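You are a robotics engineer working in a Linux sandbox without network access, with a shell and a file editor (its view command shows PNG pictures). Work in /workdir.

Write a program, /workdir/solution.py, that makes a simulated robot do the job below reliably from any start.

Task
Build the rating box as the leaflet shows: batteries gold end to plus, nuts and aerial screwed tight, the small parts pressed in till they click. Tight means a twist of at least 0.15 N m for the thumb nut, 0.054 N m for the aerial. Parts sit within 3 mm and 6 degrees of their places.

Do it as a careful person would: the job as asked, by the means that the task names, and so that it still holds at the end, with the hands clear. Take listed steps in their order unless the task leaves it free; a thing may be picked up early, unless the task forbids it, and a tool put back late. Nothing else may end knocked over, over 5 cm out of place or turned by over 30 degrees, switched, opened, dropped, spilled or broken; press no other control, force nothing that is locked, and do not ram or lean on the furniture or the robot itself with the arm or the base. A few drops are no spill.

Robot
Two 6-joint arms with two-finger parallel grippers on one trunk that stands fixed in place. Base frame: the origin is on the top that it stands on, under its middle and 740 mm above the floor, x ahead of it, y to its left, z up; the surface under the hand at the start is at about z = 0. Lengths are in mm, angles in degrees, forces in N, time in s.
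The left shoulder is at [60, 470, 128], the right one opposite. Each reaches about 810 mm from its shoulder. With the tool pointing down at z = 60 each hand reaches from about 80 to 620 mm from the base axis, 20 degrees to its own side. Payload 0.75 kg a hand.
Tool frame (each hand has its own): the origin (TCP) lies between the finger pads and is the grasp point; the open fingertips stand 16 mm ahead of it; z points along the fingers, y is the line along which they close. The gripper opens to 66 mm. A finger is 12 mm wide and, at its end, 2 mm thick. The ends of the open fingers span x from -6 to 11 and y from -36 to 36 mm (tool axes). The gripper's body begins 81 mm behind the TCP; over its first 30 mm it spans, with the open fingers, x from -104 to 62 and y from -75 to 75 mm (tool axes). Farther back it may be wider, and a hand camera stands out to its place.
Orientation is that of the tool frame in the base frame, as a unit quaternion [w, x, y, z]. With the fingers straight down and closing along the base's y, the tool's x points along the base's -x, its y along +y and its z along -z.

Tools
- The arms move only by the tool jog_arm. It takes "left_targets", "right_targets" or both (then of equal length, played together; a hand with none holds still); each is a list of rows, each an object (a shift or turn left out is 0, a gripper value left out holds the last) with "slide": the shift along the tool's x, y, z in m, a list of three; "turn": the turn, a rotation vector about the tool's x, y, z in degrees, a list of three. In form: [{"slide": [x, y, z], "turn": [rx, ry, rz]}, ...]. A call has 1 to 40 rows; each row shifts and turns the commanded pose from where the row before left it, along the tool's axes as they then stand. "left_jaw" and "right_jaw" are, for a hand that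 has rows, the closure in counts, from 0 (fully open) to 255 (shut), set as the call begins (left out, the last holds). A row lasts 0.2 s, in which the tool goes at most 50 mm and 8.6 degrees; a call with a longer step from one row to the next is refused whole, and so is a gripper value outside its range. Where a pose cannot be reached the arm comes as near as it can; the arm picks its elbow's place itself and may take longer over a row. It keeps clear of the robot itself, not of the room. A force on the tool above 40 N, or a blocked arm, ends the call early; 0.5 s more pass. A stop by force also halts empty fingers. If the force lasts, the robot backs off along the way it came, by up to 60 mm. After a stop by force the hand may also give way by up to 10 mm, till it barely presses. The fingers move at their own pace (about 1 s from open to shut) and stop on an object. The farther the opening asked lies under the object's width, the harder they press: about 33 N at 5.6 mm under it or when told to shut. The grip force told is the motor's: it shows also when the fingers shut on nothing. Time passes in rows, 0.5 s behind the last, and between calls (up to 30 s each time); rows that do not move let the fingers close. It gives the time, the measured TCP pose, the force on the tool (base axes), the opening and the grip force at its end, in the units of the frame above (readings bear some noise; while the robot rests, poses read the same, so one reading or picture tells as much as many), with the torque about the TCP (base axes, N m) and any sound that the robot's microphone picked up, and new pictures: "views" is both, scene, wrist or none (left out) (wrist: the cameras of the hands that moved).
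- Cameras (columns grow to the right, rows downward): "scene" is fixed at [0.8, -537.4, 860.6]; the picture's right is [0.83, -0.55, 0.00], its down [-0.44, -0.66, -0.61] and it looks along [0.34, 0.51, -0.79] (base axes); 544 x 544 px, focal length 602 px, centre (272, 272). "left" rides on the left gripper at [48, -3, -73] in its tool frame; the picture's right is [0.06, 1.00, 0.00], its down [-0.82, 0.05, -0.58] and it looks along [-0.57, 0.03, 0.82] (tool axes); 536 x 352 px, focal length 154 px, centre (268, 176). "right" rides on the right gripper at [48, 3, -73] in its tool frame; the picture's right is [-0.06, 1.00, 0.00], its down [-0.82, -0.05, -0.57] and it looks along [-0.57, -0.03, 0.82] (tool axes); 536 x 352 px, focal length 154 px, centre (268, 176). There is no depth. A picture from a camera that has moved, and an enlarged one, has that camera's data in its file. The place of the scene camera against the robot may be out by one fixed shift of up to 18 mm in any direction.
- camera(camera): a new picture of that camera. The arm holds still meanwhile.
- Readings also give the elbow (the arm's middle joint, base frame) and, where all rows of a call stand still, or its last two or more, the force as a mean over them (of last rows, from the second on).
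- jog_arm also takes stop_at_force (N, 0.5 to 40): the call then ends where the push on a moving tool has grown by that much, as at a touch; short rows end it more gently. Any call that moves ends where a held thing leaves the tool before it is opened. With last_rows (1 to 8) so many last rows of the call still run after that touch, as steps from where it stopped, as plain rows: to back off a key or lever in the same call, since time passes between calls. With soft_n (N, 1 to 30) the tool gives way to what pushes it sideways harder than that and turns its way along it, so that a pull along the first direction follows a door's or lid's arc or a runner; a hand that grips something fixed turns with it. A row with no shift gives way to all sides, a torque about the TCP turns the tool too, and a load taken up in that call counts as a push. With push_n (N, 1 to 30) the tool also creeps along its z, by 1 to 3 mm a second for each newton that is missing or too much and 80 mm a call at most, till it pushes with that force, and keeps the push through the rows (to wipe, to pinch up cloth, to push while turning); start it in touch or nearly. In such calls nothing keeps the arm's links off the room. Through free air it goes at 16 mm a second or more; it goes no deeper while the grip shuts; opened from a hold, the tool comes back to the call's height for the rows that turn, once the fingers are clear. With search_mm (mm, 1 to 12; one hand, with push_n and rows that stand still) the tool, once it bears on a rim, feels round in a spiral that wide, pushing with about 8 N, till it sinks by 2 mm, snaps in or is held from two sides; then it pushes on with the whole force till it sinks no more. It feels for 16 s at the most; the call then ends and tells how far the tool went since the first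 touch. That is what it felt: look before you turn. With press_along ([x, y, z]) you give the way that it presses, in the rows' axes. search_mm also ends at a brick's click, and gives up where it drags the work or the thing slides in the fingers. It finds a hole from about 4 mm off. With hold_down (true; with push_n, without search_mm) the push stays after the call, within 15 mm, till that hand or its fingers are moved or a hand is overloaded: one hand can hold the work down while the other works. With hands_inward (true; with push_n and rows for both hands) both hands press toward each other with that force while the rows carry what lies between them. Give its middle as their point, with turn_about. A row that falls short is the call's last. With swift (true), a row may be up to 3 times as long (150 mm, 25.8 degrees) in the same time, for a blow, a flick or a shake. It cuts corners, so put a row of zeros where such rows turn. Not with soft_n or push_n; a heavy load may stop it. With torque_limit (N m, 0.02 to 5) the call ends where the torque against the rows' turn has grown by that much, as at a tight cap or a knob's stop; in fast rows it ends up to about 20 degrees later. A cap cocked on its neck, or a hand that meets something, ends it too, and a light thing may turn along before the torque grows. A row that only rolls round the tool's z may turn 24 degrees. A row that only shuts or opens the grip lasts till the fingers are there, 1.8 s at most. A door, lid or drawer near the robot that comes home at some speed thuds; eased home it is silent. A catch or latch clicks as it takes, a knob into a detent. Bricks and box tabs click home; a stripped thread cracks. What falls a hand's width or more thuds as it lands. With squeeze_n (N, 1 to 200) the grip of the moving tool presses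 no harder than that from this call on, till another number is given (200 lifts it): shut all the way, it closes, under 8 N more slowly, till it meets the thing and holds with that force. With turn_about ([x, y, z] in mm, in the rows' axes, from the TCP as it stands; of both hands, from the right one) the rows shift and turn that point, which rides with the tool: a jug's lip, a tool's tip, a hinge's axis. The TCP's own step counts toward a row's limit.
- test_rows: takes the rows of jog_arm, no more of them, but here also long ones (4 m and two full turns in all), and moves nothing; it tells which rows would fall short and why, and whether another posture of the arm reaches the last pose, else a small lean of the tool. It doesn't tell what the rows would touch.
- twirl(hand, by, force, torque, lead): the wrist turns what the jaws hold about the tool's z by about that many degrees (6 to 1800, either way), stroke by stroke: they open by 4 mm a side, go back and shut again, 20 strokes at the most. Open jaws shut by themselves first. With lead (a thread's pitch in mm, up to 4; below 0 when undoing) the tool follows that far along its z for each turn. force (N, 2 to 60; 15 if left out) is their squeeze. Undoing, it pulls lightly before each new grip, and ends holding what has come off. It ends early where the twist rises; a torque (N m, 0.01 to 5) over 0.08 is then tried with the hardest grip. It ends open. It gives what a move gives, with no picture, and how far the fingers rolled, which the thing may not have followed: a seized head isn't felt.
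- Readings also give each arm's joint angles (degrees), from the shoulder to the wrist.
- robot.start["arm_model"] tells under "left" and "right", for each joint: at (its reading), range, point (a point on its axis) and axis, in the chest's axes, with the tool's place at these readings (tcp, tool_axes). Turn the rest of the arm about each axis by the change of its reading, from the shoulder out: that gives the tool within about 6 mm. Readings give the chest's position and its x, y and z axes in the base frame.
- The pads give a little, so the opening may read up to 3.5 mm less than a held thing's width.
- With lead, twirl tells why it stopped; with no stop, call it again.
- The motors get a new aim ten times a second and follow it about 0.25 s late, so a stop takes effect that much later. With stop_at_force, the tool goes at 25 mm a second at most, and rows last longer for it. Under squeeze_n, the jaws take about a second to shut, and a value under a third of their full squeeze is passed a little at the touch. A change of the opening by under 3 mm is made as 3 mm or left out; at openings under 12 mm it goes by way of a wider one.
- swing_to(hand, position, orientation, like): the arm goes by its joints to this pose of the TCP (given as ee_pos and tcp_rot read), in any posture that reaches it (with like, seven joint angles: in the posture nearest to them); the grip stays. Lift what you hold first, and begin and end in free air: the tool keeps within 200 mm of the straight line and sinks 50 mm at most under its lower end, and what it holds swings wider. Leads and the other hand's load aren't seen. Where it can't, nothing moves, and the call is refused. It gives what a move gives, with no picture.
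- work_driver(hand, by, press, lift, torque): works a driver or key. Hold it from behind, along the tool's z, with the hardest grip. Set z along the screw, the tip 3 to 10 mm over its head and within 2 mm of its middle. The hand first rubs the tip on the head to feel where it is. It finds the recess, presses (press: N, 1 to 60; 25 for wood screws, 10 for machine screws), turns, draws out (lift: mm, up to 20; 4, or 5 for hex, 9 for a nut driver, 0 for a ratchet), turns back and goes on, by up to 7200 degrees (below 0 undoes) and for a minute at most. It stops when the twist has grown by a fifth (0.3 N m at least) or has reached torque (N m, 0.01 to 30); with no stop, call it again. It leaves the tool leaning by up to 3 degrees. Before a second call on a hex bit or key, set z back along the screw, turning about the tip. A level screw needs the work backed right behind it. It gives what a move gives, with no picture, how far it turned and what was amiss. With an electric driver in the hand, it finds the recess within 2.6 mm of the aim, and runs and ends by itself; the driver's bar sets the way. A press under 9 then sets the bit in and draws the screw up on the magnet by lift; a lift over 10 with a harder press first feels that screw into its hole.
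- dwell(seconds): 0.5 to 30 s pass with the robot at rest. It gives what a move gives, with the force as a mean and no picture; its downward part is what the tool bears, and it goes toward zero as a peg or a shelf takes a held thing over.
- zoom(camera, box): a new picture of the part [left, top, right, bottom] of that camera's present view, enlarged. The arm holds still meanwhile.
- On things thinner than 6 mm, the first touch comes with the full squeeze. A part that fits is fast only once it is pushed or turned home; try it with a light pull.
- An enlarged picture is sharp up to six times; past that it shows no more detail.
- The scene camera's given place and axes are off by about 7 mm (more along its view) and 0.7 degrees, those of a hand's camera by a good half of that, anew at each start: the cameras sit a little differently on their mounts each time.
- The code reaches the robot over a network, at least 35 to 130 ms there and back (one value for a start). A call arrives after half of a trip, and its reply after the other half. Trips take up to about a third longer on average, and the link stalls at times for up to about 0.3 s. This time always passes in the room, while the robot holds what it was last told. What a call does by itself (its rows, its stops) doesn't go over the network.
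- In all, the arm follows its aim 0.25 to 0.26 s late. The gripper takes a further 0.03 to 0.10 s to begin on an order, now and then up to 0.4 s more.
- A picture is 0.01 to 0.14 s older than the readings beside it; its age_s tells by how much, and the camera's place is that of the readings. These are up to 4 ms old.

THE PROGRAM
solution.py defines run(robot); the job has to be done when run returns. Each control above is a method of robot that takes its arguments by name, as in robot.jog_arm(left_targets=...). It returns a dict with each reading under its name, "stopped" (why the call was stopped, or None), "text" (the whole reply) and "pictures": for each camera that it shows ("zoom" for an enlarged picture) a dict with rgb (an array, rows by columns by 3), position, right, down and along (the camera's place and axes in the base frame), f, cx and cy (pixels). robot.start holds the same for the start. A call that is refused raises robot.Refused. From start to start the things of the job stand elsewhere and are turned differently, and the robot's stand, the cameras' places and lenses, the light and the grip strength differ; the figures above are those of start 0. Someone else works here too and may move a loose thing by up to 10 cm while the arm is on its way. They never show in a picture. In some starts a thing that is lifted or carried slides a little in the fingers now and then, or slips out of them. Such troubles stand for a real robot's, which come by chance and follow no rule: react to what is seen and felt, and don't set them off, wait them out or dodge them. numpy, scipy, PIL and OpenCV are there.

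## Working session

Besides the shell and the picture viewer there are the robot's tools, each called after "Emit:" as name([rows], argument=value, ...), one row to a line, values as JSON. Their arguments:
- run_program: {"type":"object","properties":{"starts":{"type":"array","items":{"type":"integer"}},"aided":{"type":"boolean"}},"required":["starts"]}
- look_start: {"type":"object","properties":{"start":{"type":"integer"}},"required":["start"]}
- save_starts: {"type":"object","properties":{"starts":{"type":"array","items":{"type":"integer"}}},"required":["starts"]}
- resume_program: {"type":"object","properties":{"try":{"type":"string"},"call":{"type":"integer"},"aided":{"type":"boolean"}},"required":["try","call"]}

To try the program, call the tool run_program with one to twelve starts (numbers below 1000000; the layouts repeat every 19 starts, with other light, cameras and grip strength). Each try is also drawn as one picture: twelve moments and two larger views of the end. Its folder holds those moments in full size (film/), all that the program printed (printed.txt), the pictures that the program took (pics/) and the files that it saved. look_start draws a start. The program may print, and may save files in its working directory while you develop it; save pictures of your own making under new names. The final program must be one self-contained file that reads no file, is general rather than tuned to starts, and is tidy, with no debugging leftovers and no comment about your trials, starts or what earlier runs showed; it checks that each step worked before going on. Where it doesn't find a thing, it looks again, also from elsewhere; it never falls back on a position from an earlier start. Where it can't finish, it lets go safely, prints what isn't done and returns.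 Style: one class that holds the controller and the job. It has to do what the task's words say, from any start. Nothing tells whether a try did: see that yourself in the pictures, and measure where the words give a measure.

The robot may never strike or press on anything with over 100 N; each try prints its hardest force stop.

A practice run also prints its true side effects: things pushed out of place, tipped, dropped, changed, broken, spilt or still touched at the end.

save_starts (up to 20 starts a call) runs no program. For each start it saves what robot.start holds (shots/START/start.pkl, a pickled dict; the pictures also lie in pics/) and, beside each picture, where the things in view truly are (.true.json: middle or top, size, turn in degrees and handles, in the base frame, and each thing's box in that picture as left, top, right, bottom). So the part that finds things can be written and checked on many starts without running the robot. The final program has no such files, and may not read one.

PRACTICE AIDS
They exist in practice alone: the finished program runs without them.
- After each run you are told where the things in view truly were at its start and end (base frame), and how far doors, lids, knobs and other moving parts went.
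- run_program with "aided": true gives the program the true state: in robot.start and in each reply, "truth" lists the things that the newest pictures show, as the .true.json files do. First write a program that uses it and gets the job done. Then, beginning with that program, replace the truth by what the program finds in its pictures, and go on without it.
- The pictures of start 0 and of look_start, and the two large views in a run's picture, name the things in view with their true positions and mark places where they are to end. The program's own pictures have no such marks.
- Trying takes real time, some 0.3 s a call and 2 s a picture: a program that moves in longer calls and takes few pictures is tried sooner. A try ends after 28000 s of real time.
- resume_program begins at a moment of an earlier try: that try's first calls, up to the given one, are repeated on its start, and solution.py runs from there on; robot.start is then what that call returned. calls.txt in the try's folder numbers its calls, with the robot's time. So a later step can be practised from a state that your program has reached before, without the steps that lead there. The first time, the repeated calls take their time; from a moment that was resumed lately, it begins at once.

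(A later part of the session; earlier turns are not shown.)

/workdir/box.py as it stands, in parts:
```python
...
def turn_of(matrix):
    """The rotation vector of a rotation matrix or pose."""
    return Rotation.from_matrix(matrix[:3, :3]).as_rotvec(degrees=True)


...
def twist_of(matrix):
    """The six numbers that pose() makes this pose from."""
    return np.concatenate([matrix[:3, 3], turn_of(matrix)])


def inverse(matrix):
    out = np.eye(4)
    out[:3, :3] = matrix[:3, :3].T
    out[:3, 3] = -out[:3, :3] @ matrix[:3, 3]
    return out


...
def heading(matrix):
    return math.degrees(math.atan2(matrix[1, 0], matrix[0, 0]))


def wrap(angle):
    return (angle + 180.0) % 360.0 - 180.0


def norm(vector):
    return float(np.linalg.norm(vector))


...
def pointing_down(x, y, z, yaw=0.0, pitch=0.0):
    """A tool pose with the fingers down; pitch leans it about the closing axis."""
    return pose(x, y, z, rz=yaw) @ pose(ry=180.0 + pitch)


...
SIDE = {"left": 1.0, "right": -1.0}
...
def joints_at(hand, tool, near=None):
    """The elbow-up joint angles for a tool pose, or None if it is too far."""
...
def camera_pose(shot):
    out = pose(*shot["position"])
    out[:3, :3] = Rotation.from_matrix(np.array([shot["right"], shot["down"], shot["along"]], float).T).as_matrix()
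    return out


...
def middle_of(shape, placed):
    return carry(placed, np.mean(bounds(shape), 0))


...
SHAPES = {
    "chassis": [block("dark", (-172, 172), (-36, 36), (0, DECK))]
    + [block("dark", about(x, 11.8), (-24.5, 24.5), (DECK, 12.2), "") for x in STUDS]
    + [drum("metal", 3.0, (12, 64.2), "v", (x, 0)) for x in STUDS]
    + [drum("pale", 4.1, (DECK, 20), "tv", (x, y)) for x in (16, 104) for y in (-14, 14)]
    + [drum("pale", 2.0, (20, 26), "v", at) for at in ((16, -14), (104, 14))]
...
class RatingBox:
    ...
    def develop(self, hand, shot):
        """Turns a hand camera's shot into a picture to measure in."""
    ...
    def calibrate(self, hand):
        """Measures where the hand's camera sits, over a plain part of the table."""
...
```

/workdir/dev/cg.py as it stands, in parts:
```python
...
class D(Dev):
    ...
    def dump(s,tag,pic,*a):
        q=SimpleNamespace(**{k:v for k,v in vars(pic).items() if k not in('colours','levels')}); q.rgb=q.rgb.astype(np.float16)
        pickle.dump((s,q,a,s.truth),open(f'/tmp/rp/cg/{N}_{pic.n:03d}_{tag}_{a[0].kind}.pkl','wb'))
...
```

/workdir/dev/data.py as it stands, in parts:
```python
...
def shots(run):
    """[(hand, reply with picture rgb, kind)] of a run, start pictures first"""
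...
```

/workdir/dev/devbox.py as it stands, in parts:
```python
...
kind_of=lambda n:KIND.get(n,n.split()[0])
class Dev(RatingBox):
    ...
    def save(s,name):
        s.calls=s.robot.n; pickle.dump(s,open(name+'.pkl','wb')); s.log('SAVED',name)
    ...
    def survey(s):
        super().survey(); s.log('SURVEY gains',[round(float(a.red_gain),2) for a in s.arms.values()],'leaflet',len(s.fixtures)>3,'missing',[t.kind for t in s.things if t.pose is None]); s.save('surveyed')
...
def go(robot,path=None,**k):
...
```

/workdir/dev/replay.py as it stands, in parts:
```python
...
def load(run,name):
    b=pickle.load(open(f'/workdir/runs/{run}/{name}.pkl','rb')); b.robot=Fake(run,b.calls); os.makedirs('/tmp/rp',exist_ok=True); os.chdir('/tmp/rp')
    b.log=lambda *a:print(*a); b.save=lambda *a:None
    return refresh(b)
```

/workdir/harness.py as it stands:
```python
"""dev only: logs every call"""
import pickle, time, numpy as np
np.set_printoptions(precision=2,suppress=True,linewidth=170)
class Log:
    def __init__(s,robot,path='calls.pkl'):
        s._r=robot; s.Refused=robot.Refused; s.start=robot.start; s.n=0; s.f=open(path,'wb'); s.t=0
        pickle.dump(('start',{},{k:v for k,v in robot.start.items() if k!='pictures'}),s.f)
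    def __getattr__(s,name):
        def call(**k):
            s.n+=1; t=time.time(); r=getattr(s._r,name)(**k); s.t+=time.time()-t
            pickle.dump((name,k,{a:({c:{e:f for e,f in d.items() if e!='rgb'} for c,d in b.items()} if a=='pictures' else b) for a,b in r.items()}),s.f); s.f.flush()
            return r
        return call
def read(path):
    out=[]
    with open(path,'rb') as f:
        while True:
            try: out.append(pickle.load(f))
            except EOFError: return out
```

```bash
cd /workdir; cat src/c_vision.py
```

```text
# ---------------------------------------------------------------- pictures

COLOURS = ("any", "dark", "pale", "metal", "red", "orange", "yellow", "brass", "green", "blue", "wood")
WOOD_REDNESS = 1.36  # red against green
TABLE_X, TABLE_Y = (-70.0, 760.0), (-570.0, 570.0)  # where things are looked for


def ramp(values, none, full):
    return np.clip((values - none) / (full - none), 0, 1)


def red_gain(rgb):
    """The factor on red that takes a camera's colour cast out, from a picture of mostly bare table."""
    return np.clip(WOOD_REDNESS / np.median(rgb[..., 0] / (rgb[..., 1] + 0.5)), 0.92, 1.08)


def colour_maps(rgb, free, shaded):
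    """How well each pixel fits each colour, judged against the wood of the table; shaded says that the hand is close above."""
    hue, saturation, value = cv2.split(cv2.cvtColor(rgb / 255, cv2.COLOR_RGB2HSV))
    woody = free & (np.abs(hue - 33) < 13) & (saturation > 0.4) & (value > 0.18)
    wood_hue, wood_value = 33.0, 0.55
    if woody.mean() > 0.03:
        wood_hue, wood_value = np.clip(np.median(hue[woody]), 27, 36), np.median(value[woody])
    tint, light = wrap(hue - wood_hue), value / wood_value

    def band(low, high, soft):
        return ramp(tint, low - soft, low) * ramp(tint, high + soft, high)

    lit = ramp(light, 0.12, 0.25)
    grey = ramp(saturation, 0.45, 0.3)
    vivid = ramp(saturation, 0.62, 0.75) * lit
    maps = {
        "any": np.full_like(hue, 0.8),
        "dark": np.maximum(ramp(light, 0.5, 0.33), grey * ramp(light, 0.85, 0.6)),
        "pale": grey * ramp(light, 0.45, 0.7),
        "metal": np.maximum(grey * ramp(light, 0.3, 0.5), 0.4),
        "red": band(-45, -22, 6) * ramp(saturation, 0.4, 0.6) * lit,
        "orange": band(-16, -7 + 3 * shaded, 4) * vivid * ramp(light * (1 + shaded), 0.5, 0.8),
        "yellow": band(8, 22, 4) * vivid * ramp(light * (1 + shaded), 0.7, 1.1),
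        "brass": band(7, 22, 4) * vivid,
        "green": band(70, 140, 20) * ramp(saturation, 0.25, 0.45) * lit,
        "blue": ramp(np.abs(wrap(hue - 228)), 45, 25) * ramp(saturation, 0.3, 0.5),
        "wood": band(-5, 9, 4) * ramp(saturation, 0.22, 0.35) * ramp(light, 0.3, 0.45),
    }
    return np.array([maps[name] for name in COLOURS], np.float32)


def project(picture, points):
    """Columns and rows of points in the base frame; far outside for those behind the camera."""
    local = carry(inverse(picture.camera), points)
    depth = np.where(local[..., 2:] > 5, local[..., 2:], 1e-3)
    return local[..., :2] / depth * picture.focus + picture.centre


def rays_through(picture, pixels):
    """Directions in the base frame, one mm of depth long."""
    return np.column_stack([(pixels - picture.centre) / picture.focus, np.ones(len(pixels))]) @ picture.camera[:3, :3].T


def pixel_at(image, pixels):
    """Row and column of the nearest pixels, and whether they lie in the picture."""
    height, width = image.shape[-2:]
    columns, rows = np.moveaxis(np.rint(np.clip(pixels, -9, 9999)).astype(int), -1, 0)
    inside = (columns > 1) & (columns < width - 2) & (rows > 1) & (rows < height - 2)
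    return rows * inside, columns * inside, inside


def in_view(picture, points):
    rows, columns, inside = pixel_at(picture.free, project(picture, points))
    return inside & picture.free[rows, columns]


def blot(mask, picture, points, margin):
    """Clears the mask where the hull of these points shows."""
    hull = cv2.convexHull(np.clip(project(picture, points), -3e4, 3e4).astype(np.int32))
    layer = cv2.fillConvexPoly(np.zeros(mask.shape, np.uint8), hull, 1)
    mask &= cv2.polylines(layer, [hull], True, 1, max(1, int(2 * margin))) == 0


def displaced(placed, change):
    """A pose shifted, and turned about its own origin, along the axes of its parent."""
    out = placed.copy()
    out[:3, 3] += change[:3]
    out[:3, :3] = rotation(change[3:]) @ placed[:3, :3]
    return out


def pattern_of(shape, hit, solid, points):
    """Sample points with the colours to expect there, from a grid of rays cast at a shape.

    A fringe of rays that missed is kept too, with the colour index -1.
    """
    fringe = cv2.dilate(hit.astype(np.uint8), np.ones((5, 5))).astype(bool) & ~hit
    colours = np.where(hit, np.array([COLOURS.index(part.colour) for part in shape])[solid], -1)
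    keep = (hit | fringe) & (colours != 0)
    points, colours = points[keep], colours[keep]
    chosen = np.concatenate([np.flatnonzero(colours == colour)[::1 + (colours == colour).sum() // 110]
                             for colour in np.unique(colours)])
    counts = np.bincount(colours + 1)[colours[chosen] + 1]
    weights = counts ** 0.35 / np.bincount(colours[chosen] + 1)[colours[chosen] + 1]
    return SimpleNamespace(points=points[chosen], colours=colours[chosen], weights=weights / weights.sum())


def pattern_from_above(shape, rest):
    """The pattern of a shape that lies in this pose, as seen from straight above."""
    box = carry(rest, corners(*bounds(shape)))
    step = max(np.sqrt(np.ptp(box[:, 0]) * np.ptp(box[:, 1])) / 60, 1.6)
    low, high = box.min(0) - 3 * step, box.max(0) + 3 * step
    xs, ys = np.mgrid[low[0]:high[0]:step, low[1]:high[1]:step]
    origins = np.column_stack([xs.ravel(), ys.ravel(), np.full(xs.size, 500.0)])
    depth, solid = first_hit(shape, carry(inverse(rest), origins), np.tile(-rest[2, :3], (xs.size, 1)))
    hit = np.isfinite(depth).reshape(xs.shape)
    heights = np.where(hit, 500 - depth.reshape(xs.shape), 0).astype(np.float32)
    heights = np.where(hit, heights, cv2.dilate(heights, np.ones((5, 5))))
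    return pattern_of(shape, hit, solid.reshape(xs.shape), np.dstack([xs, ys, heights]))


def pattern_in(picture, shape, placed):
    """The pattern of a shape as this picture would show it, or None if it is out of view."""
    box = project(picture, carry(placed, corners(*bounds(shape))))
    size = np.array(picture.free.shape[::-1])
    low, high = np.maximum(box.min(0), -0.1 * size), np.minimum(box.max(0), 1.1 * size)
    if (high - low < 3).any():
        return None
    step = max(math.sqrt(np.prod(high - low)) / (24 if len(shape) < 4 else 70), 1.0)
    columns, rows = np.mgrid[low[0] - 3 * step:high[0] + 3 * step:step, low[1] - 3 * step:high[1] + 3 * step:step]
    rays = rays_through(picture, np.column_stack([columns.ravel(), rows.ravel()]))
    eye = picture.camera[:3, 3]
    depth, solid = first_hit(shape, carry(inverse(placed), eye), rays @ placed[:3, :3])
    hit = np.isfinite(depth).reshape(rows.shape)
    if hit.sum() < 12:
        return None
    depth = np.where(hit, depth.reshape(rows.shape), 0).astype(np.float32)
    depth = np.where(hit, depth, cv2.dilate(depth, np.ones((5, 5))))
    return pattern_of(shape, hit, solid.reshape(rows.shape), eye + rays.reshape(*rows.shape, 3) * depth[..., None])


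def likeness(picture, pattern, points, surround):
    """How well the picture shows the pattern at each of these sets of points, from 0 to 1."""
    rows, columns, inside = pixel_at(picture.free, project(picture, points))
    fits = np.where(pattern.colours < 0, surround[rows, columns], picture.colours[pattern.colours, rows, columns])
    return np.where(inside & picture.free[rows, columns], fits, 0.5) @ pattern.weights


def root_of(spread):
    values, vectors = np.linalg.eigh(spread)
    return vectors * np.sqrt(np.maximum(values, 0))


def likeness_after(picture, pattern, origin, changes, surround):
    turns = Rotation.from_rotvec(changes[:, 3:], degrees=True).as_matrix()
    return likeness(picture, pattern, (pattern.points - origin) @ turns.transpose(0, 2, 1) + origin + changes[:, None, :3], surround)


def best_change(picture, pattern, origin, spread, surround, chance):
    """The likeliest displacement of a pattern within a covariance, by narrowing down random draws."""
    scale = root_of(spread)
    middle, width = np.zeros(6), 1.2 * np.eye(6)
    for count in (500, 250, 200, 150, 100):
        draws = np.clip(np.vstack([middle, middle + chance.standard_normal((count, 6)) @ width.T]), -3.2, 3.2)
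        scores = likeness_after(picture, pattern, origin, draws @ scale.T, surround)
        best = np.argsort(0.002 * (draws ** 2).sum(1) - scores)[:16]
        middle = draws[best[0]]
        width = np.linalg.cholesky(0.9 * np.cov(draws[best].T) + 0.06 * width @ width.T)
    return scale @ middle, scores[best[0]]


def edge_offsets(picture, points, directions, reach):
    """For points on edges: the image normals, and how far along them and how clear the edge is."""
    pixels = project(picture, points)
    tangents = project(picture, points + 0.01 * directions) - pixels
    tangents /= np.linalg.norm(tangents, axis=1, keepdims=True) + 1e-12
    normals = tangents[:, ::-1] * (1, -1)
    steps = np.arange(-math.ceil(reach) - 1, math.ceil(reach) + 1.1, 0.5)
    profile = 0
    for aside in (-1.3, 0.0, 1.3):
        at = (pixels[:, None] + steps[:, None] * normals[:, None] + aside * tangents[:, None]).astype(np.float32)
        profile = profile + cv2.remap(picture.rgb, at[..., 0], at[..., 1], cv2.INTER_LINEAR, None, cv2.BORDER_REPLICATE) / 3
    slope = np.linalg.norm(profile[:, 2:] - profile[:, :-2], axis=2)
    strength = (slope / np.sqrt(profile[:, 1:-1].mean(2) + 12))[:, 1:-1]
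    peaks = (slope[:, 1:-1] >= slope[:, :-2]) & (slope[:, 1:-1] > slope[:, 2:])
    merit = peaks * np.sqrt(ramp(strength, 0.25, 2.5)) * np.exp(-0.5 * (steps[2:-2] / (0.8 * reach)) ** 2)
    each, best = np.arange(len(points)), merit.argmax(1)
    before, top, after = (slope[each, best + shift] for shift in range(3))
    offsets = steps[best + 2] + np.clip(0.25 * (before - after) / np.minimum(before - 2 * top + after, -1e-6), -0.3, 0.3)
    return normals, offsets, ramp(strength[each, best], 0.3, 0.9) * peaks[each, best]


def fit_edges(picture, edges, origin, spread, change, reaches):
    """Refines a displacement about an origin, searching ever nearer round the edges (as outline gives them).

    The result holds the displacement, what the edges tell about it in information form,
    and the share that fits, in which short edges count for more than their length.
    """
    for reach in reaches:
        moved = displaced(pose(*origin), change)
        points = carry(moved, edges[:, :3] - origin)
        normals, offsets, clearness = edge_offsets(picture, points, edges[:, 3:6] @ moved[:3, :3].T, reach)
        clearness *= in_view(picture, points)
        local = carry(inverse(picture.camera), points)
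        pull = np.column_stack([normals, -(normals * local[:, :2]).sum(1) / local[:, 2]])
        pull = (pull * picture.focus / local[:, 2:]) @ picture.camera[:3, :3].T
        effects = np.hstack([pull, np.radians(np.cross(points - moved[:3, 3], pull))])
        wanted = offsets + effects @ change
        noise = max(0.6, reach / 3.5)
        for _ in range(3):
            weights = clearness / (noise ** 2 + (wanted - effects @ change) ** 2)
            certainty, evidence = effects.T @ (weights[:, None] * effects), effects.T @ (weights * wanted)
            change = spread @ np.linalg.solve(np.eye(6) + certainty @ spread, evidence)
    numbers = edges[:, 6].astype(int)
    fits = np.minimum(2 * clearness, 1) * ramp(np.abs(wanted - effects @ change), 1.8, 0.6)
    share = np.average(fits, weights=(np.bincount(numbers)[numbers] + 10) ** -0.5)
    return SimpleNamespace(change=change, certainty=certainty, evidence=evidence, share=share, extent=np.ptp(points, axis=0).max())


def placed_edges(placed, edges):
    return np.column_stack([carry(placed, edges[:, :3]), edges[:, 3:6] @ placed[:3, :3].T, edges[:, 6]])


def table_guesses(picture, kind, rest, allowed, surround):
    """The poses on the table at which the picture is most like this thing, lying as in rest."""
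    pattern = pattern_from_above(SHAPES[kind], rest)
    own = pattern.points[pattern.colours >= 0]
    width, length = np.sort(np.ptp(own[:, :2], axis=0))
    step = np.clip(width / 5, 3.0, 16.0)
    spins = kind in ROUND and abs(rest[2, 2]) > 0.99
    yaw_step = 360.0 if spins else math.degrees(2 * step / length)
    middle = own.mean(0)
    cells = np.mgrid[TABLE_X[0]:TABLE_X[1]:step, TABLE_Y[0]:TABLE_Y[1]:step, 0:1].reshape(3, -1).T
    rows, columns, inside = pixel_at(allowed, project(picture, cells + (0, 0, middle[2])))
    reach = max(7, int(picture.focus * (16 / picture.camera[2, 3] - 0.025)))
    coloured = cv2.dilate(picture.colours[COLOURS.index(OWN_COLOUR[kind])] * allowed, np.ones((reach, reach)))
    cells = cells[inside & allowed[rows, columns] & (coloured[rows, columns] > 0.5)]
    if not len(cells):
        return []
    yaws = np.arange(0, 360, yaw_step)
    turned = [(pattern.points - middle * (1, 1, 0)) @ rotation((0, 0, yaw)).T for yaw in yaws]
    scores = np.array([likeness(picture, pattern, cells[:, None] + points, surround) for points in turned])
    guesses = []
    while len(guesses) < 4 and scores.max() > 0.55:
        yaw, cell = np.unravel_index(scores.argmax(), scores.shape)
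        guesses.append(pose(*cells[cell], rz=yaws[yaw]) @ pose(*-middle[:2]) @ rest)
        near = np.linalg.norm(cells - cells[cell], axis=1) < max(0.8 * width, 0.3 * length)
        scores[np.ix_(np.abs(wrap(yaws - yaws[yaw])) < 50, near)] = 0
    return [(guess, (0.6 * step, 0.6 * step, 0, 0, 0, 0 if spins else 0.6 * yaw_step)) for guess in guesses]


# ---------------------------------------------------------------- the room as a map of heights

GRID_ORIGIN, GRID_STEP, GRID_SIZE = np.array([-200.0, -760.0]), 2.0, (560, 760)
GAPS = (0, 2, 4, 8, 14, 24)  # the sideways clearances that are told apart


def cells_of(points):
    """The indices of the map's cells under these points."""
    cells = np.rint((points[..., :2] - GRID_ORIGIN) / GRID_STEP).astype(int)
    return tuple(np.moveaxis(np.clip(cells, 0, np.array(GRID_SIZE) - 1), -1, 0))


def grid_points():
    xs, ys = np.indices(GRID_SIZE) * GRID_STEP + GRID_ORIGIN[:, None, None]
    return np.dstack([xs, ys, np.zeros(GRID_SIZE)])


def widened(layer, radius):
    return cv2.dilate(layer, cv2.getStructuringElement(cv2.MORPH_ELLIPSE, (2 * round(radius / GRID_STEP) + 1,) * 2))


def height_map(bodies):
    """The height of the topmost of these (shape, pose) over each cell."""
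    heights = np.zeros(GRID_SIZE, np.float32)
    points = grid_points() + (0, 0, 1000)
    for shape, placed in bodies:
        window = tuple(slice(index.min(), index.max() + 1) for index in cells_of(carry(placed, corners(*bounds(shape)))))
        origins = carry(inverse(placed), points[window].reshape(-1, 3))
        depth = first_hit(shape, origins, np.tile(-placed[2, :3], (len(origins), 1)))[0]
        heights[window] = np.maximum(heights[window], 1000 - depth.reshape(heights[window].shape))
    return heights


def clearance(room, clouds, margins):
    """The widest of GAPS that each cloud of points keeps from the room; -1 where it runs into it."""
    cells = cells_of(clouds)
    levels = sum(((clouds[..., 2] - margins) > layer[cells]).all(-1).astype(int) for layer in room)
    return np.array((-1,) + GAPS)[levels]


def leaflet_foot(covered):
    """The pose of the leaflet's lower edge, from a map with 1 for paper and -1 for bare table; None if there is none."""
    probes = np.mgrid[-28:100:8, -244:245:12].reshape(2, -1).T
    inside = (probes[:, 0] > 0) & (np.abs(probes[:, 1]) < 210)
    weights = np.where(inside, 1 / inside.sum(), -1 / (~inside).sum())
    places = np.mgrid[250:680:6, -400:401:10].reshape(2, -1).T
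    yaws = np.arange(-24, 25, 3)
    scores = np.array([covered[cells_of(places[:, None] + probes @ rotation((0, 0, yaw))[:2, :2].T)] @ weights for yaw in yaws])
    yaw, place = np.unravel_index(scores.argmax(), scores.shape)
    return pose(*places[place], rz=yaws[yaw]) if scores.max() > 0.9 else None
```

```bash
cd /workdir; cat > solution.py <<'E'
import sys; sys.path[:0]=['/workdir/dev']
from devbox import *
def run(robot):
    pickle.dump(robot.start,open('start.pkl','wb'))
    go(robot, stop=0)
E
ls shots | wc -l; ls shots | tr '\n' ' '; cat dev/sv3.py | head -40; sed -n '/^def laid_out/,/^def bulk/p' src/b_shapes.py | head -30
```

```text
19
0 1 10 11 12 13 14 15 16 17 18 2 3 4 5 6 7 8 9 from sv2 import *
def all_truth(run):
    s=int(run.split('start')[1]); T={}
    for f in glob.glob(f'shots/{s}/**/*.true.json',recursive=True):
        d=json.load(open(f)); d=d if isinstance(d,list) else d.get('things',d)
        for t in d: T[(t['name'],tuple(np.round(t['centre'])))]=t
    return list(T.values())
def one(run):
    S,b=boot(run); T=truth_of(S); pics=big(S,b,T,False); out=[]
    for j,pic in pics.items():
        arm=b.arms[pic.hand]; arm.q=pic.q; b.rattle(pic.hand,0); pic.camera=b.where(arm.camera)
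        allowed=b.open_table(pic)
        for kind in sorted(set(PARTS)):
            th=[t for t in b.things if t.kind==kind][0]; t0=time.time()
            for s,p in b.spot(pic,th,[LAID_OUT.get(kind,pose())],allowed):
                d=[(norm(np.array(t['centre'][:2])-p[:2,3]),k) for k,t in T]
                out.append((run[9:],j,kind,s,p[0,3],p[1,3],*min(d),time.time()-t0))
    return out
if __name__=='__main__':
    from multiprocessing import Pool
    t=time.time(); R=sum(Pool(2).map(one,RUNS),[]); print(time.time()-t)
    pickle.dump(R,open('dev/sv3.pkl','wb'))
    for kind in sorted(set(PARTS)):
        good=[r for r in R if r[2]==kind and r[7]==kind and r[6]<25]; bad=[r for r in R if r[2]==kind and not(r[7]==kind and r[6]<25)]
        print(kind,len(good),np.percentile([r[3] for r in good] or [0],[0,25,50,100]),'err',np.percentile([r[6] for r in good] or [0],[50,100]),'| bad',len(bad),[(round(float(r[3]),2),r[7] if r[6]<25 else '-',r[0][5:],r[1]) for r in sorted(bad,key=lambda r:-r[3])[:4]])
def laid_out(kind):
    return [LAID_OUT.get(kind, pose())]


def any_rest(kind):
    """All the ways in which a thing may lie: as it was laid out, or on a side of its hull that is under its middle."""
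    if kind in ("chassis", "hood"):
        return [pose()]
    shape = SHAPES[kind]
    volumes = [np.prod(solid.high - solid.low) for solid in shape]
    middle = np.average([(solid.low + solid.high) / 2 for solid in shape], 0, volumes)
    leans = np.radians(np.arange(181))
    rests = laid_out(kind) + [resting(kind, pose(rx=130))] * (kind == "lens")
    for axis in (0, 1) if kind == "radio" else (0,):
        points = np.vstack([corners(solid.low, solid.high) for solid in shape]) - middle
        heights = (np.outer(np.sin(leans), points[:, axis]) - np.outer(np.cos(leans), points[:, 2])).max(1)
        padded = np.pad(heights, 1, "reflect")
        for lean in np.flatnonzero((heights < padded[:-2]) & (heights <= padded[2:])):
            rest = resting(kind, pose(rx=lean) if axis else pose(ry=lean))
            if all(abs(rest[2, 2] - other[2, 2]) + abs(rest[2, 0] - other[2, 0]) + abs(rest[2, 3] - other[2, 3]) / 30 > 0.15 for other in rests):
                rests.append(rest)
    return rests


def safe_rests(kind, lay):
    """The ways in which a thing may be put down: as it is fitted, on its head, or as it last lay."""
    turns = [pose(ry=90)] if kind == "battery" else [] if kind == "lens" else [pose(rz=heading(lay))]
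    if kind in PASSABLE:
        turns.append(pose(rx=180))
    if all(abs(lay[2, :3] @ turn[2, :3]) < 0.9 for turn in turns) and kind != "battery":
```

Emit:
run_program(starts=[80,78], aided=true)

```text
start 80: the program ran to its end; ended at 61 s after 37 calls; force stops 0; side effects: none; picture: runs/065_start80/film.png
truly, at the start (base frame, mm): rating box chassis middle [241.0, -2.0, 33.0], turned -88.0 degrees; circuit board middle [174.0, 294.0, 22.0], turned -122.0 degrees; rating box hood middle [397.0, -5.0, 28.0], turned -93.0 degrees; battery middle [286.0, 302.0, 15.0], turned -114.0 degrees; battery middle [331.0, 282.0, 15.0], turned -114.0 degrees; radio module middle [117.0, -35.0, 8.0], turned -144.0 degrees; buzzer middle [423.0, 261.0, 8.0], turned -76.0 degrees; thumb nut middle [47.0, 130.0, 9.0], turned 24.0 degrees; thumb nut middle [66.0, -76.0, 9.0], turned -93.0 degrees; red push button middle [224.0, -254.0, 12.0], turned 176.0 degrees; orange push button middle [386.0, -254.0, 12.0], turned -131.0 degrees; yellow push button middle [7.0, -115.0, 12.0], turned 88.0 degrees; green push button middle [161.0, -349.0, 12.0], turned -29.0 degrees; blue push button middle [250.0, -361.0, 12.0], turned -5.0 degrees; lamp lens middle [342.0, -34.0, 10.0], turned 6.0 degrees; aerial middle [89.0, -187.0, 42.0], turned 156.0 degrees
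truly, at the end (base frame, mm): rating box chassis middle [241.0, -2.0, 33.0], turned -88.0 degrees; circuit board middle [174.0, 294.0, 22.0], turned -122.0 degrees; rating box hood middle [397.0, -5.0, 28.0], turned -93.0 degrees; battery middle [286.0, 302.0, 15.0], turned -114.0 degrees; battery middle [331.0, 282.0, 15.0], turned -114.0 degrees; radio module middle [117.0, -35.0, 8.0], turned -144.0 degrees; buzzer middle [423.0, 261.0, 8.0], turned -76.0 degrees; thumb nut middle [47.0, 130.0, 9.0], turned 24.0 degrees; thumb nut middle [66.0, -76.0, 9.0], turned -93.0 degrees; red push button middle [224.0, -254.0, 12.0], turned 176.0 degrees; orange push button middle [386.0, -254.0, 12.0], turned -131.0 degrees; yellow push button middle [7.0, -115.0, 12.0], turned 88.0 degrees; green push button middle [161.0, -349.0, 12.0], turned -29.0 degrees; blue push button middle [250.0, -361.0, 12.0], turned -5.0 degrees; lamp lens middle [342.0, -34.0, 10.0], turned 6.0 degrees; aerial middle [89.0, -187.0, 42.0], turned 156.0 degrees

start 78: the program ran to its end; ended at 102 s after 63 calls; force stops 0; side effects: none; picture: runs/065_start78/film.png
truly, at the start (base frame, mm): rating box chassis middle [296.0, 46.0, 33.0], turned 90.0 degrees; circuit board middle [232.0, 347.0, 22.0], turned -108.0 degrees; rating box hood middle [393.0, 8.0, 28.0], turned 89.0 degrees; battery middle [373.0, 258.0, 15.0], turned -94.0 degrees; battery middle [423.0, 255.0, 15.0], turned -94.0 degrees; radio module middle [356.0, 328.0, 8.0], turned 180.0 degrees; buzzer middle [468.0, 161.0, 8.0], turned 106.0 degrees; thumb nut middle [134.0, -181.0, 9.0], turned -107.0 degrees; thumb nut middle [282.0, -194.0, 9.0], turned -138.0 degrees; red push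 button middle [337.0, -233.0, 12.0], turned 146.0 degrees; orange push button middle [92.0, -297.0, 12.0], turned 159.0 degrees; yellow push button middle [410.0, -228.0, 12.0], turned 18.0 degrees; green push button middle [196.0, 2.0, 12.0], turned -51.0 degrees; blue push button middle [503.0, -268.0, 12.0], turned 147.0 degrees; volume knob middle [312.0, -350.0, 9.0], turned 124.0 degrees; lamp lens middle [226.0, -312.0, 10.0], turned 95.0 degrees
truly, at the end (base frame, mm): rating box chassis middle [296.0, 46.0, 33.0], turned 90.0 degrees; circuit board middle [232.0, 347.0, 22.0], turned -108.0 degrees; rating box hood middle [393.0, 8.0, 28.0], turned 89.0 degrees; battery middle [373.0, 258.0, 15.0], turned -94.0 degrees; battery middle [423.0, 255.0, 15.0], turned -94.0 degrees; radio module middle [356.0, 328.0, 8.0], turned 180.0 degrees; buzzer middle [468.0, 161.0, 8.0], turned 106.0 degrees; thumb nut middle [134.0, -181.0, 9.0], turned -107.0 degrees; thumb nut middle [282.0, -194.0, 9.0], turned -138.0 degrees; red push button middle [337.0, -233.0, 12.0], turned 146.0 degrees; orange push button middle [92.0, -297.0, 12.0], turned 159.0 degrees; yellow push button middle [410.0, -228.0, 12.0], turned 18.0 degrees; green push button middle [196.0, 2.0, 12.0], turned -51.0 degrees; blue push button middle [503.0, -268.0, 12.0], turned 147.0 degrees; volume knob middle [312.0, -350.0, 9.0], turned 124.0 degrees; lamp lens middle [226.0, -312.0, 10.0], turned 95.0 degrees
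```

Emit:
save_starts(starts=[77,78,79,80,81,82,83,84,85,86,87,88,39,40,41,42,43,45,46,47])

```text
shots/77: start.pkl, pics/000_scene.true.json, pics/000_right.true.json, pics/000_left.true.json
shots/78: start.pkl, pics/000_scene.true.json, pics/000_right.true.json, pics/000_left.true.json
shots/79: start.pkl, pics/000_scene.true.json, pics/000_right.true.json, pics/000_left.true.json
shots/80: start.pkl, pics/000_scene.true.json, pics/000_right.true.json, pics/000_left.true.json
shots/81: start.pkl, pics/000_scene.true.json, pics/000_right.true.json, pics/000_left.true.json
shots/82: start.pkl, pics/000_scene.true.json, pics/000_right.true.json, pics/000_left.true.json
shots/83: start.pkl, pics/000_scene.true.json, pics/000_right.true.json, pics/000_left.true.json
shots/84: start.pkl, pics/000_scene.true.json, pics/000_right.true.json, pics/000_left.true.json
shots/85: start.pkl, pics/000_scene.true.json, pics/000_right.true.json, pics/000_left.true.json
shots/86: start.pkl, pics/000_scene.true.json, pics/000_right.true.json, pics/000_left.true.json
shots/87: start.pkl, pics/000_scene.true.json, pics/000_right.true.json, pics/000_left.true.json
shots/88: start.pkl, pics/000_scene.true.json, pics/000_right.true.json, pics/000_left.true.json
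shots/39: start.pkl, pics/000_scene.true.json, pics/000_right.true.json, pics/000_left.true.json
shots/40: start.pkl, pics/000_scene.true.json, pics/000_right.true.json, pics/000_left.true.json
shots/41: start.pkl, pics/000_scene.true.json, pics/000_right.true.json, pics/000_left.true.json
shots/42: start.pkl, pics/000_scene.true.json, pics/000_right.true.json, pics/000_left.true.json
shots/43: start.pkl, pics/000_scene.true.json, pics/000_right.true.json, pics/000_left.true.json
shots/45: start.pkl, pics/000_scene.true.json, pics/000_right.true.json, pics/000_left.true.json
shots/46: start.pkl, pics/000_scene.true.json, pics/000_right.true.json, pics/000_left.true.json
shots/47: start.pkl, pics/000_scene.true.json, pics/000_right.true.json, pics/000_left.true.json
```

```bash
cd /workdir; cat > dev/sb.py <<'E'
"""offline survey bench on the pictures of any run"""
import sys; sys.path[:0]=['/workdir/dev','/workdir']
from devbox import *
import glob, json
class Out(Exception): pass
class SB(RatingBox):
    def __init__(s,run):
        n=run.split('start')[1]; f=f'/workdir/runs/{run}/start.pkl'
        S=pickle.load(open(f if os.path.exists(f) else f'/workdir/shots/{n}/start.pkl','rb'))
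        super().__init__(SimpleNamespace(start=S,Refused=KeyError)); s.run_=run
        s.shots=[]
        for f in sorted(glob.glob(f'/workdir/runs/{run}/pics/*_zoom.json'),key=lambda f:int(os.path.basename(f).split('_')[0]))[:40]:
            d=json.load(open(f)); d['file']=f[:-4]+'png'; s.shots.append(d)
        s.T={}
        for f in glob.glob(f'/workdir/shots/{n}/pics/*.true.json')+glob.glob(f'/workdir/shots/{int(n)%19}/pics/*.true.json'):
            d=json.load(open(f)); d=d if isinstance(d,list) else d.get('things',d)
            for t in d: s.T[(kind_of(t['name']),tuple(np.round(t['centre'])))]=t
        s.pics=[]; s.notes=[]
    def travel(s,hand,tool,**k): s.goal=tool
    def park(s,hand): pass
    def set_jaws(s,hand,o,**k): s.arms[hand].opening=min(o,65.9)
    def shoot(s,hand,box=None):
        arm=s.arms[hand]
        for i,d in enumerate(s.shots):
            tool=camera_pose(d)@inverse(arm.given_mount)
            if norm((tool-s.goal)[:3,3])<45 and norm(turn_of(tool@inverse(s.goal)))<9 and abs(d['f']/arm.focus-536/(box[2]-box[0]))<.05: break
        else: raise Out
        s.shots.pop(i); arm.q=joints_at(hand,tool); d['rgb']=np.array(Image.open(d['file']).convert('RGB'))
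        p=s.develop(hand,d); p.n=len(s.pics); p.file=d['file']; s.pics.append(p); return p
    def err(s,kind,placed):
        c=middle_of(SHAPES[kind],placed)
        return min([(norm((np.array(t['centre'])-c)[:2]),round(wrap(t['yaw']-heading(placed)))) for (k,_),t in s.T.items() if k==kind],default=(-1,0))
    def go(s):
        try:
            for h in SIDE: s.calibrate(h)
            s.survey(); return 'ok'
        except Out: return 'out'
        except RuntimeError as e: return str(e)
if __name__=='__main__':
    class V(SB):
        def spot(s,pic,th,*a,**k):
            r=super().spot(pic,th,*a,**k)
            if th.kind in('chassis','hood') and r: print(' ',pic.n,pic.hand,th.kind,[(round(float(a),2),np.round(s.err(th.kind,p)).tolist()) for a,p in r[:3]])
            return r
        def match(s,pic,th,placed,*a):
            r=super().match(pic,th,placed,*a)
            if th.kind in('chassis','hood') and th.pose is not None and r is not None and a[1]==1 and abs(s.err(th.kind,placed)[0])<40 and '-v' in sys.argv: print('     match',pic.n,th.kind,np.round(s.err(th.kind,placed)),round(r.score,2),round(r.share,2),round(getattr(r,'seen',0),2))
            return r
    for run in [a for a in sys.argv[1:] if a[0]!='-']:
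        b=V(run); print(run,b.go(),[round(float(a.red_gain),2) for a in b.arms.values()],'missing',[t.kind for t in b.things if t.pose is None])
E
time python dev/sb.py 064_start80 065_start80 -v
```

```text
064_start80 out [1.0, 1.0] missing ['chassis', 'hood', 'board', 'battery', 'battery', 'radio', 'buzzer', 'nut', 'nut', 'red', 'orange', 'yellow', 'green', 'blue', 'knob', 'lens', 'aerial']
065_start80 out [1.0, 1.0] missing ['chassis', 'hood', 'board', 'battery', 'battery', 'radio', 'buzzer', 'nut', 'nut', 'red', 'orange', 'yellow', 'green', 'blue', 'knob', 'lens', 'aerial']
real	0m0.538s
user	0m0.607s
sys	0m0.076s
```

```bash
cd /workdir; cat runs/064_start80/pics/003_zoom.json; echo; cat runs/064_start80/pics/000_left.json; echo; python - <<'E'
import sys; sys.path[:0]=['/workdir/dev']
from sb import *
b=SB('064_start80'); a=b.arms['left']; d=b.shots[0]
print(a.focus,a.size,d['f']/a.focus, (camera_pose(d)@inverse(a.given_mount)).round(2), pointing_down(200,400,260))
print([round(d['f']/a.focus,2) for d in b.shots])
E
```

```text
{"position": [150.8, 398.2, 336.6], "right": [-0.0549, 0.9985, -0.0013], "down": [0.8124, 0.0455, 0.5815], "along": [0.5806, 0.0309, -0.8136], "f": 306.9, "cx": 268.0, "cy": 152.0, "age_s": 0.131}
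{"position": [275.4, 137.9, 286.1], "right": [-0.0522, 0.9985, 0.0176], "down": [0.8246, 0.0332, 0.5648], "along": [0.5634, 0.0439, -0.825], "f": 153.5, "cx": 268.0, "cy": 176.0, "age_s": 0.124}
153.5 [536 352] 1.9993485342019544 [[ -1.     0.     0.01 199.42]
 [  0.     1.    -0.   401.69]
 [ -0.01  -0.    -1.   263.51]
 [  0.     0.     0.     1.  ]] [[ -1.   0.   0. 200.]
 [  0.   1.   0. 400.]
 [ -0.   0.  -1. 260.]
 [  0.   0.   0.   1.]]
[2.0, 2.0, 2.0, 2.0, 2.23, 2.23, 2.23, 2.23, 2.23, 2.23, 2.23, 2.23, 2.23, 2.23, 2.23, 2.23, 2.23, 2.23, 2.23, 2.23, 2.23, 2.23, 2.23, 2.23, 2.23, 2.23, 2.23, 2.23]
```

```bash
cd /workdir; python - <<'E'
import sys; sys.path[:0]=['/workdir/dev']
from sb import *
b=SB('064_start80')
try:
    b.calibrate('left'); b.calibrate('right'); b.survey()
except Exception: traceback.print_exc()
print(len(b.pics), b.goal.round(1))
from harness import read
C=read('runs/065_start80/calls.pkl')
print([(c[0],c[2].get('left_opening'),c[2].get('right_opening')) for c in C[:12]])
E
```

```text
2 [[ -0.5   0.9   0.  300. ]
 [  0.9   0.5  -0.  420. ]
 [ -0.    0.   -1.  260. ]
 [  0.    0.    0.    1. ]]
[('start', 65.9, 65.9), ('jog_arm', 65.9, 65.9), ('jog_arm', 9.2, 65.9), ('zoom', None, None), ('jog_arm', 65.5, 65.9), ('zoom', None, None), ('jog_arm', 65.5, 65.9), ('jog_arm', 65.5, 9.2), ('zoom', None, None), ('jog_arm', 65.5, 65.5), ('zoom', None, None), ('jog_arm', 65.5, 65.5)]Traceback (most recent call last):
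  File "<stdin>", line 5, in <module>
  File "/workdir/box.py", line 1380, in calibrate
    pictures.append((self.shoot(hand, FINGER_BOX), arm.opening))
                     ~~~~~~~~~~^^^^^^^^^^^^^^^^^^
  File "/workdir/dev/sb.py", line 27, in shoot
    else: raise Out
          ^^^^^^^^^
sb.Out
```

```bash
cd /workdir; sed -i 's/s.arms\[hand\].opening=min(o,65.9)/s.arms[hand].opening=9.2 if o<20 else 65.5/' dev/sb.py; time python dev/sb.py 064_start80 065_start80 -v
```

```text
     match 4 chassis [ 9. -2.] 0.84 0.89 0.8
     match 4 chassis [  6. 178.] 0.76 0.52 0.7
  4 left chassis [(0.84, [12.0, 0.0]), (0.66, [8.0, 180.0])]
     match 5 hood [ 4. -8.] 0.89 0.95 0.8
  5 left hood [(0.89, [1.0, 0.0]), (0.53, [193.0, -167.0]), (0.52, [262.0, 174.0])]
064_start80 ok [1.02, 0.98] missing []
     match 4 chassis [ 9. -2.] 0.83 0.88 0.8
     match 4 chassis [  6. 178.] 0.72 0.4 0.78
  4 left chassis [(0.83, [13.0, 0.0]), (0.61, [6.0, -180.0])]
     match 5 hood [ 4. -8.] 0.92 0.95 0.8
  5 left hood [(0.91, [1.0, 0.0]), (0.57, [214.0, -153.0]), (0.57, [274.0, -178.0])]
065_start80 ok [1.02, 0.98] missing []
real	0m34.250s
user	0m35.488s
sys	0m0.952s
```

```bash
cd /workdir; cat > /tmp/m.py <<'E'
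import sys; sys.path[:0]=['/workdir/dev']
from sb import *
import box
fe=box.fit_edges; last=[]
def fe2(*a):
    r=fe(*a); last.append(r.share); return r
box.fit_edges=fe2
for run in sys.argv[1:]:
  for hand in SIDE:
    for o1,o2 in ((8.8,65.5),(9.0,65.5),(9.2,65.5),(9.2,65.9),(9.4,65.5),(9.7,65.5),(10,65.9)):
        b=SB(run); b.set_jaws=lambda h,o,**k: setattr(b.arms[h],'opening',o1 if o<20 else o2); last.clear()
        try: b.calibrate(hand); ok=1
        except Out: ok=0
        a=b.arms[hand]; print(run,hand,o1,o2,ok,twist_of(inverse(a.given_mount)@a.camera.pose).round(1),np.round(last[-2:],2))
E
python /tmp/m.py 064_start80; python - <<'E'
from PIL import Image
M=Image.new('RGB',(1072,704))
for k,n in enumerate((3,6,9,12)): M.paste(Image.open(f'/workdir/runs/064_start80/pics/{n:03d}_zoom.png'),((k%2)*536,(k//2)*352))
M.save('/workdir/v/a.png')
E
cd /workdir; grep -n "def finger_edges" -B22 -A22 src/b_shapes.py
```

```text
064_start80 left 8.8 65.5 0 [-2.6  0.1  9.3 -0.3  0.7 -0.6] [1.   0.22]
064_start80 left 9.0 65.5 1 [-2.4  1.6  3.1 -0.4  0.4 -0.3] [1.   0.98]
064_start80 left 9.2 65.5 1 [-2.4  1.6  3.  -0.4  0.4 -0.3] [1.   0.97]
064_start80 left 9.2 65.9 1 [-2.4  1.7  2.3 -0.4  0.4 -0.3] [1.   0.97]
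064_start80 left 9.4 65.5 1 [-2.4  1.6  2.9 -0.4  0.4 -0.3] [1.   0.98]
064_start80 left 9.7 65.5 0 [-3.6  3.1 -3.5 -0.4  1.  -0.7] [1.   0.32]
064_start80 left 10 65.9 0 [-2.9  4.5 -8.7 -0.2  0.5 -0.4] [0.99 0.14]
064_start80 right 8.8 65.5 0 [ 1.2 -1.3  5.9  0.4 -0.5  0.5] [1.   0.21]
064_start80 right 9.0 65.5 0 [ 0.6 -0.6  1.5  0.3 -0.1  0.2] [1.  0.4]
064_start80 right 9.2 65.5 1 [ 0.5  0.5 -2.3  0.3  0.   0.2] [1.   0.99]
064_start80 right 9.2 65.9 1 [ 0.5  0.6 -3.   0.3  0.   0.2] [1. 1.]
064_start80 right 9.4 65.5 1 [ 0.5  0.5 -2.4  0.3  0.   0.2] [1.   0.99]
064_start80 right 9.7 65.5 1 [ 0.5  0.4 -2.5  0.3  0.   0.2] [1.   0.99]
064_start80 right 10 65.9 0 [  1.6   2.3 -10.6   0.3  -0.6   0.7] [1.   0.25]
103-        if solid.round:
104-            way = eye[:2] - solid.centre
105-            facing = math.atan2(way[1], way[0])
106-            arc = 1.7 if "h" in solid.edges else math.pi
107-            count = int(np.clip(2 * arc * solid.radius / step, 6, 48))
108-            angles = facing + arc * (2 * (np.arange(count) + 0.5) / count - 1)
109-            cos, sin, zero = np.cos(angles), np.sin(angles), np.zeros(count)
110-            lines = [np.column_stack([solid.centre[0] + solid.radius * cos, solid.centre[1] + solid.radius * sin,
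111-                                      zero + z, -sin, cos, zero]) for z in rims]
112-            graze = math.acos(min(1.0, solid.radius / norm(way)))
113-            feet = [solid.centre + solid.radius * np.array([math.cos(angle), math.sin(angle)])
114-                    for angle in (facing - graze, facing + graze)]
115-        else:
116-            feet = corners(solid.low, solid.high)[[0, 2, 6, 4], :2]
117-            lines = [along_line((*feet[i - 1], z), (*feet[i], z), step) for z in rims for i in range(4)]
118-        if "v" in solid.edges:
119-            lines += [along_line((*foot, solid.low[2]), (*foot, solid.high[2]), step) for foot in feet]
120-        edges += [np.column_stack([line, np.full(len(line), len(edges) + number)]) for number, line in enumerate(lines)]
121-    edges = np.vstack(edges)
122-    return edges[~hidden(shape, edges[:, :3], eye)]
123-
124-
125:def finger_edges(opening):
126-    """The edges of both fingers that show against the table, in the tool's frame."""
127-    lines = []
128-    for side in (-1, 1):
129-        for start, end, step in (((9.3, 2.8, 13.7), (15.2, 16.2, -16.2), 2.0), ((7.4, -0.1, 16.0), (0.5, -0.1, 16.0), 1.0),
130-                                 ((-2.1, 0.2, 13.0), (-17.7, 4.6, -29.7), 2.5)):
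131-            ends = (np.array([start, end]) + (0, opening / 2, 0)) * (1, side, 1)
132-            lines.append(along_line(*ends, step))
133-    return np.pad(np.vstack(lines), ((0, 0), (0, 1)))
134-
135-
136-def finger_core(lines, opening):
137-    """For each point on a finger's edge, a point well inside that finger."""
138-    return np.column_stack([np.full(len(lines), 2.0), np.sign(lines[:, 1]) * (opening / 2 + 6), np.full(len(lines), -8.0)])
139-
140-
141-def finger_slices(opening, side, heights):
142-    """The corners of a finger's cross sections at these z of the tool."""
143-    points = []
144-    for z in heights:
145-        back = FINGERTIP - z
146-        points += [(x, side * (opening / 2 + y), z) for x in (-1.0 - 0.365 * back, 8.9 + 0.2 * back)
147-                   for y in (0.1 * back, 1.8 + 0.447 * back)]
```

View /workdir/v/a.png

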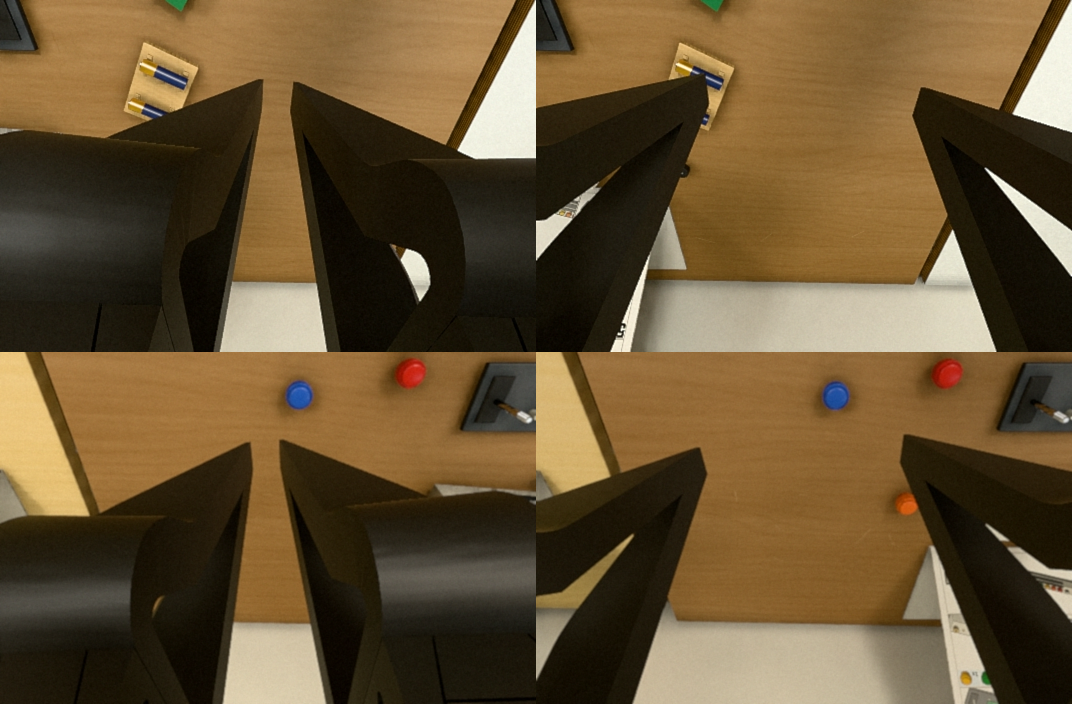

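```bash
cd /workdir; cat > /tmp/m.py <<'E'
import sys; sys.path[:0]=['/workdir/dev']
from sb import *
import box, collections
from harness import read
cnt=collections.Counter()
for f in glob.glob('runs/0[56]*/calls.pkl'):
    if os.path.exists(f[:-9]+'offset'): continue
    with open(f,'rb') as h: C=[pickle.load(h) for _ in range(11)]
    if C[3][0]=='zoom' and C[8][0]=='zoom': cnt[(C[2][2]['left_opening'],C[4][2]['left_opening'])]+=1; cnt[(C[7][2]['right_opening'],C[9][2]['right_opening'])]+=1
print(cnt)
fe=box.fit_edges; last=[]
def fe2(*a):
    r=fe(*a); last.append(r.share); return r
box.fit_edges=fe2
for run in sys.argv[1:]:
  for hand in ['left']:
    for o1 in np.arange(8.7,10.05,.1):
      for o2 in (65.4,65.6):
        b=SB(run); b.set_jaws=lambda h,o,**k: setattr(b.arms[h],'opening',o1 if o<20 else o2); last.clear()
        try: b.calibrate(hand); ok=1
        except Out: ok=0
        a=b.arms[hand]; print(run,hand,round(o1,1),o2,ok,twist_of(inverse(a.given_mount)@a.camera.pose).round(1),np.round(last,2))
E
python /tmp/m.py 064_start80; cat runs/064_start80/printed.txt; diff <(head -12 runs/064_start80/calls.txt) <(head -12 runs/065_start80/calls.txt)
```

```text
Giving up: the chassis or the hood is nowhere to be seen
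Not fitted: hood, board, battery, battery, radio, buzzer, nut, nut, red, orange, yellow, green, blue, knob, lens, aerial.
1,3c1,3
< 1 2.5 s jog_arm
< 2 4.3 s jog_arm
< 3 4.4 s zoom
---
> 1 2.4 s jog_arm
> 2 4.4 s jog_arm
> 3 4.5 s zoom
6,12c6,12
< 6 9.1 s jog_arm
< 7 10.9 s jog_arm
< 8 11.0 s zoom
< 9 12.8 s jog_arm
< 10 12.9 s zoom
< 11 15.5 s jog_arm
< 12 15.6 s zoom
---
> 6 9.0 s jog_arm
> 7 10.8 s jog_arm
> 8 10.9 s zoom
> 9 12.7 s jog_arm
> 10 12.8 s zoom
> 11 15.3 s jog_arm
> 12 15.4 s zoomTraceback (most recent call last):
  File "/tmp/m.py", line 8, in <module>
    with open(f,'rb') as h: C=[pickle.load(h) for _ in range(11)]
                               ~~~~~~~~~~~^^^
EOFError: Ran out of input
```

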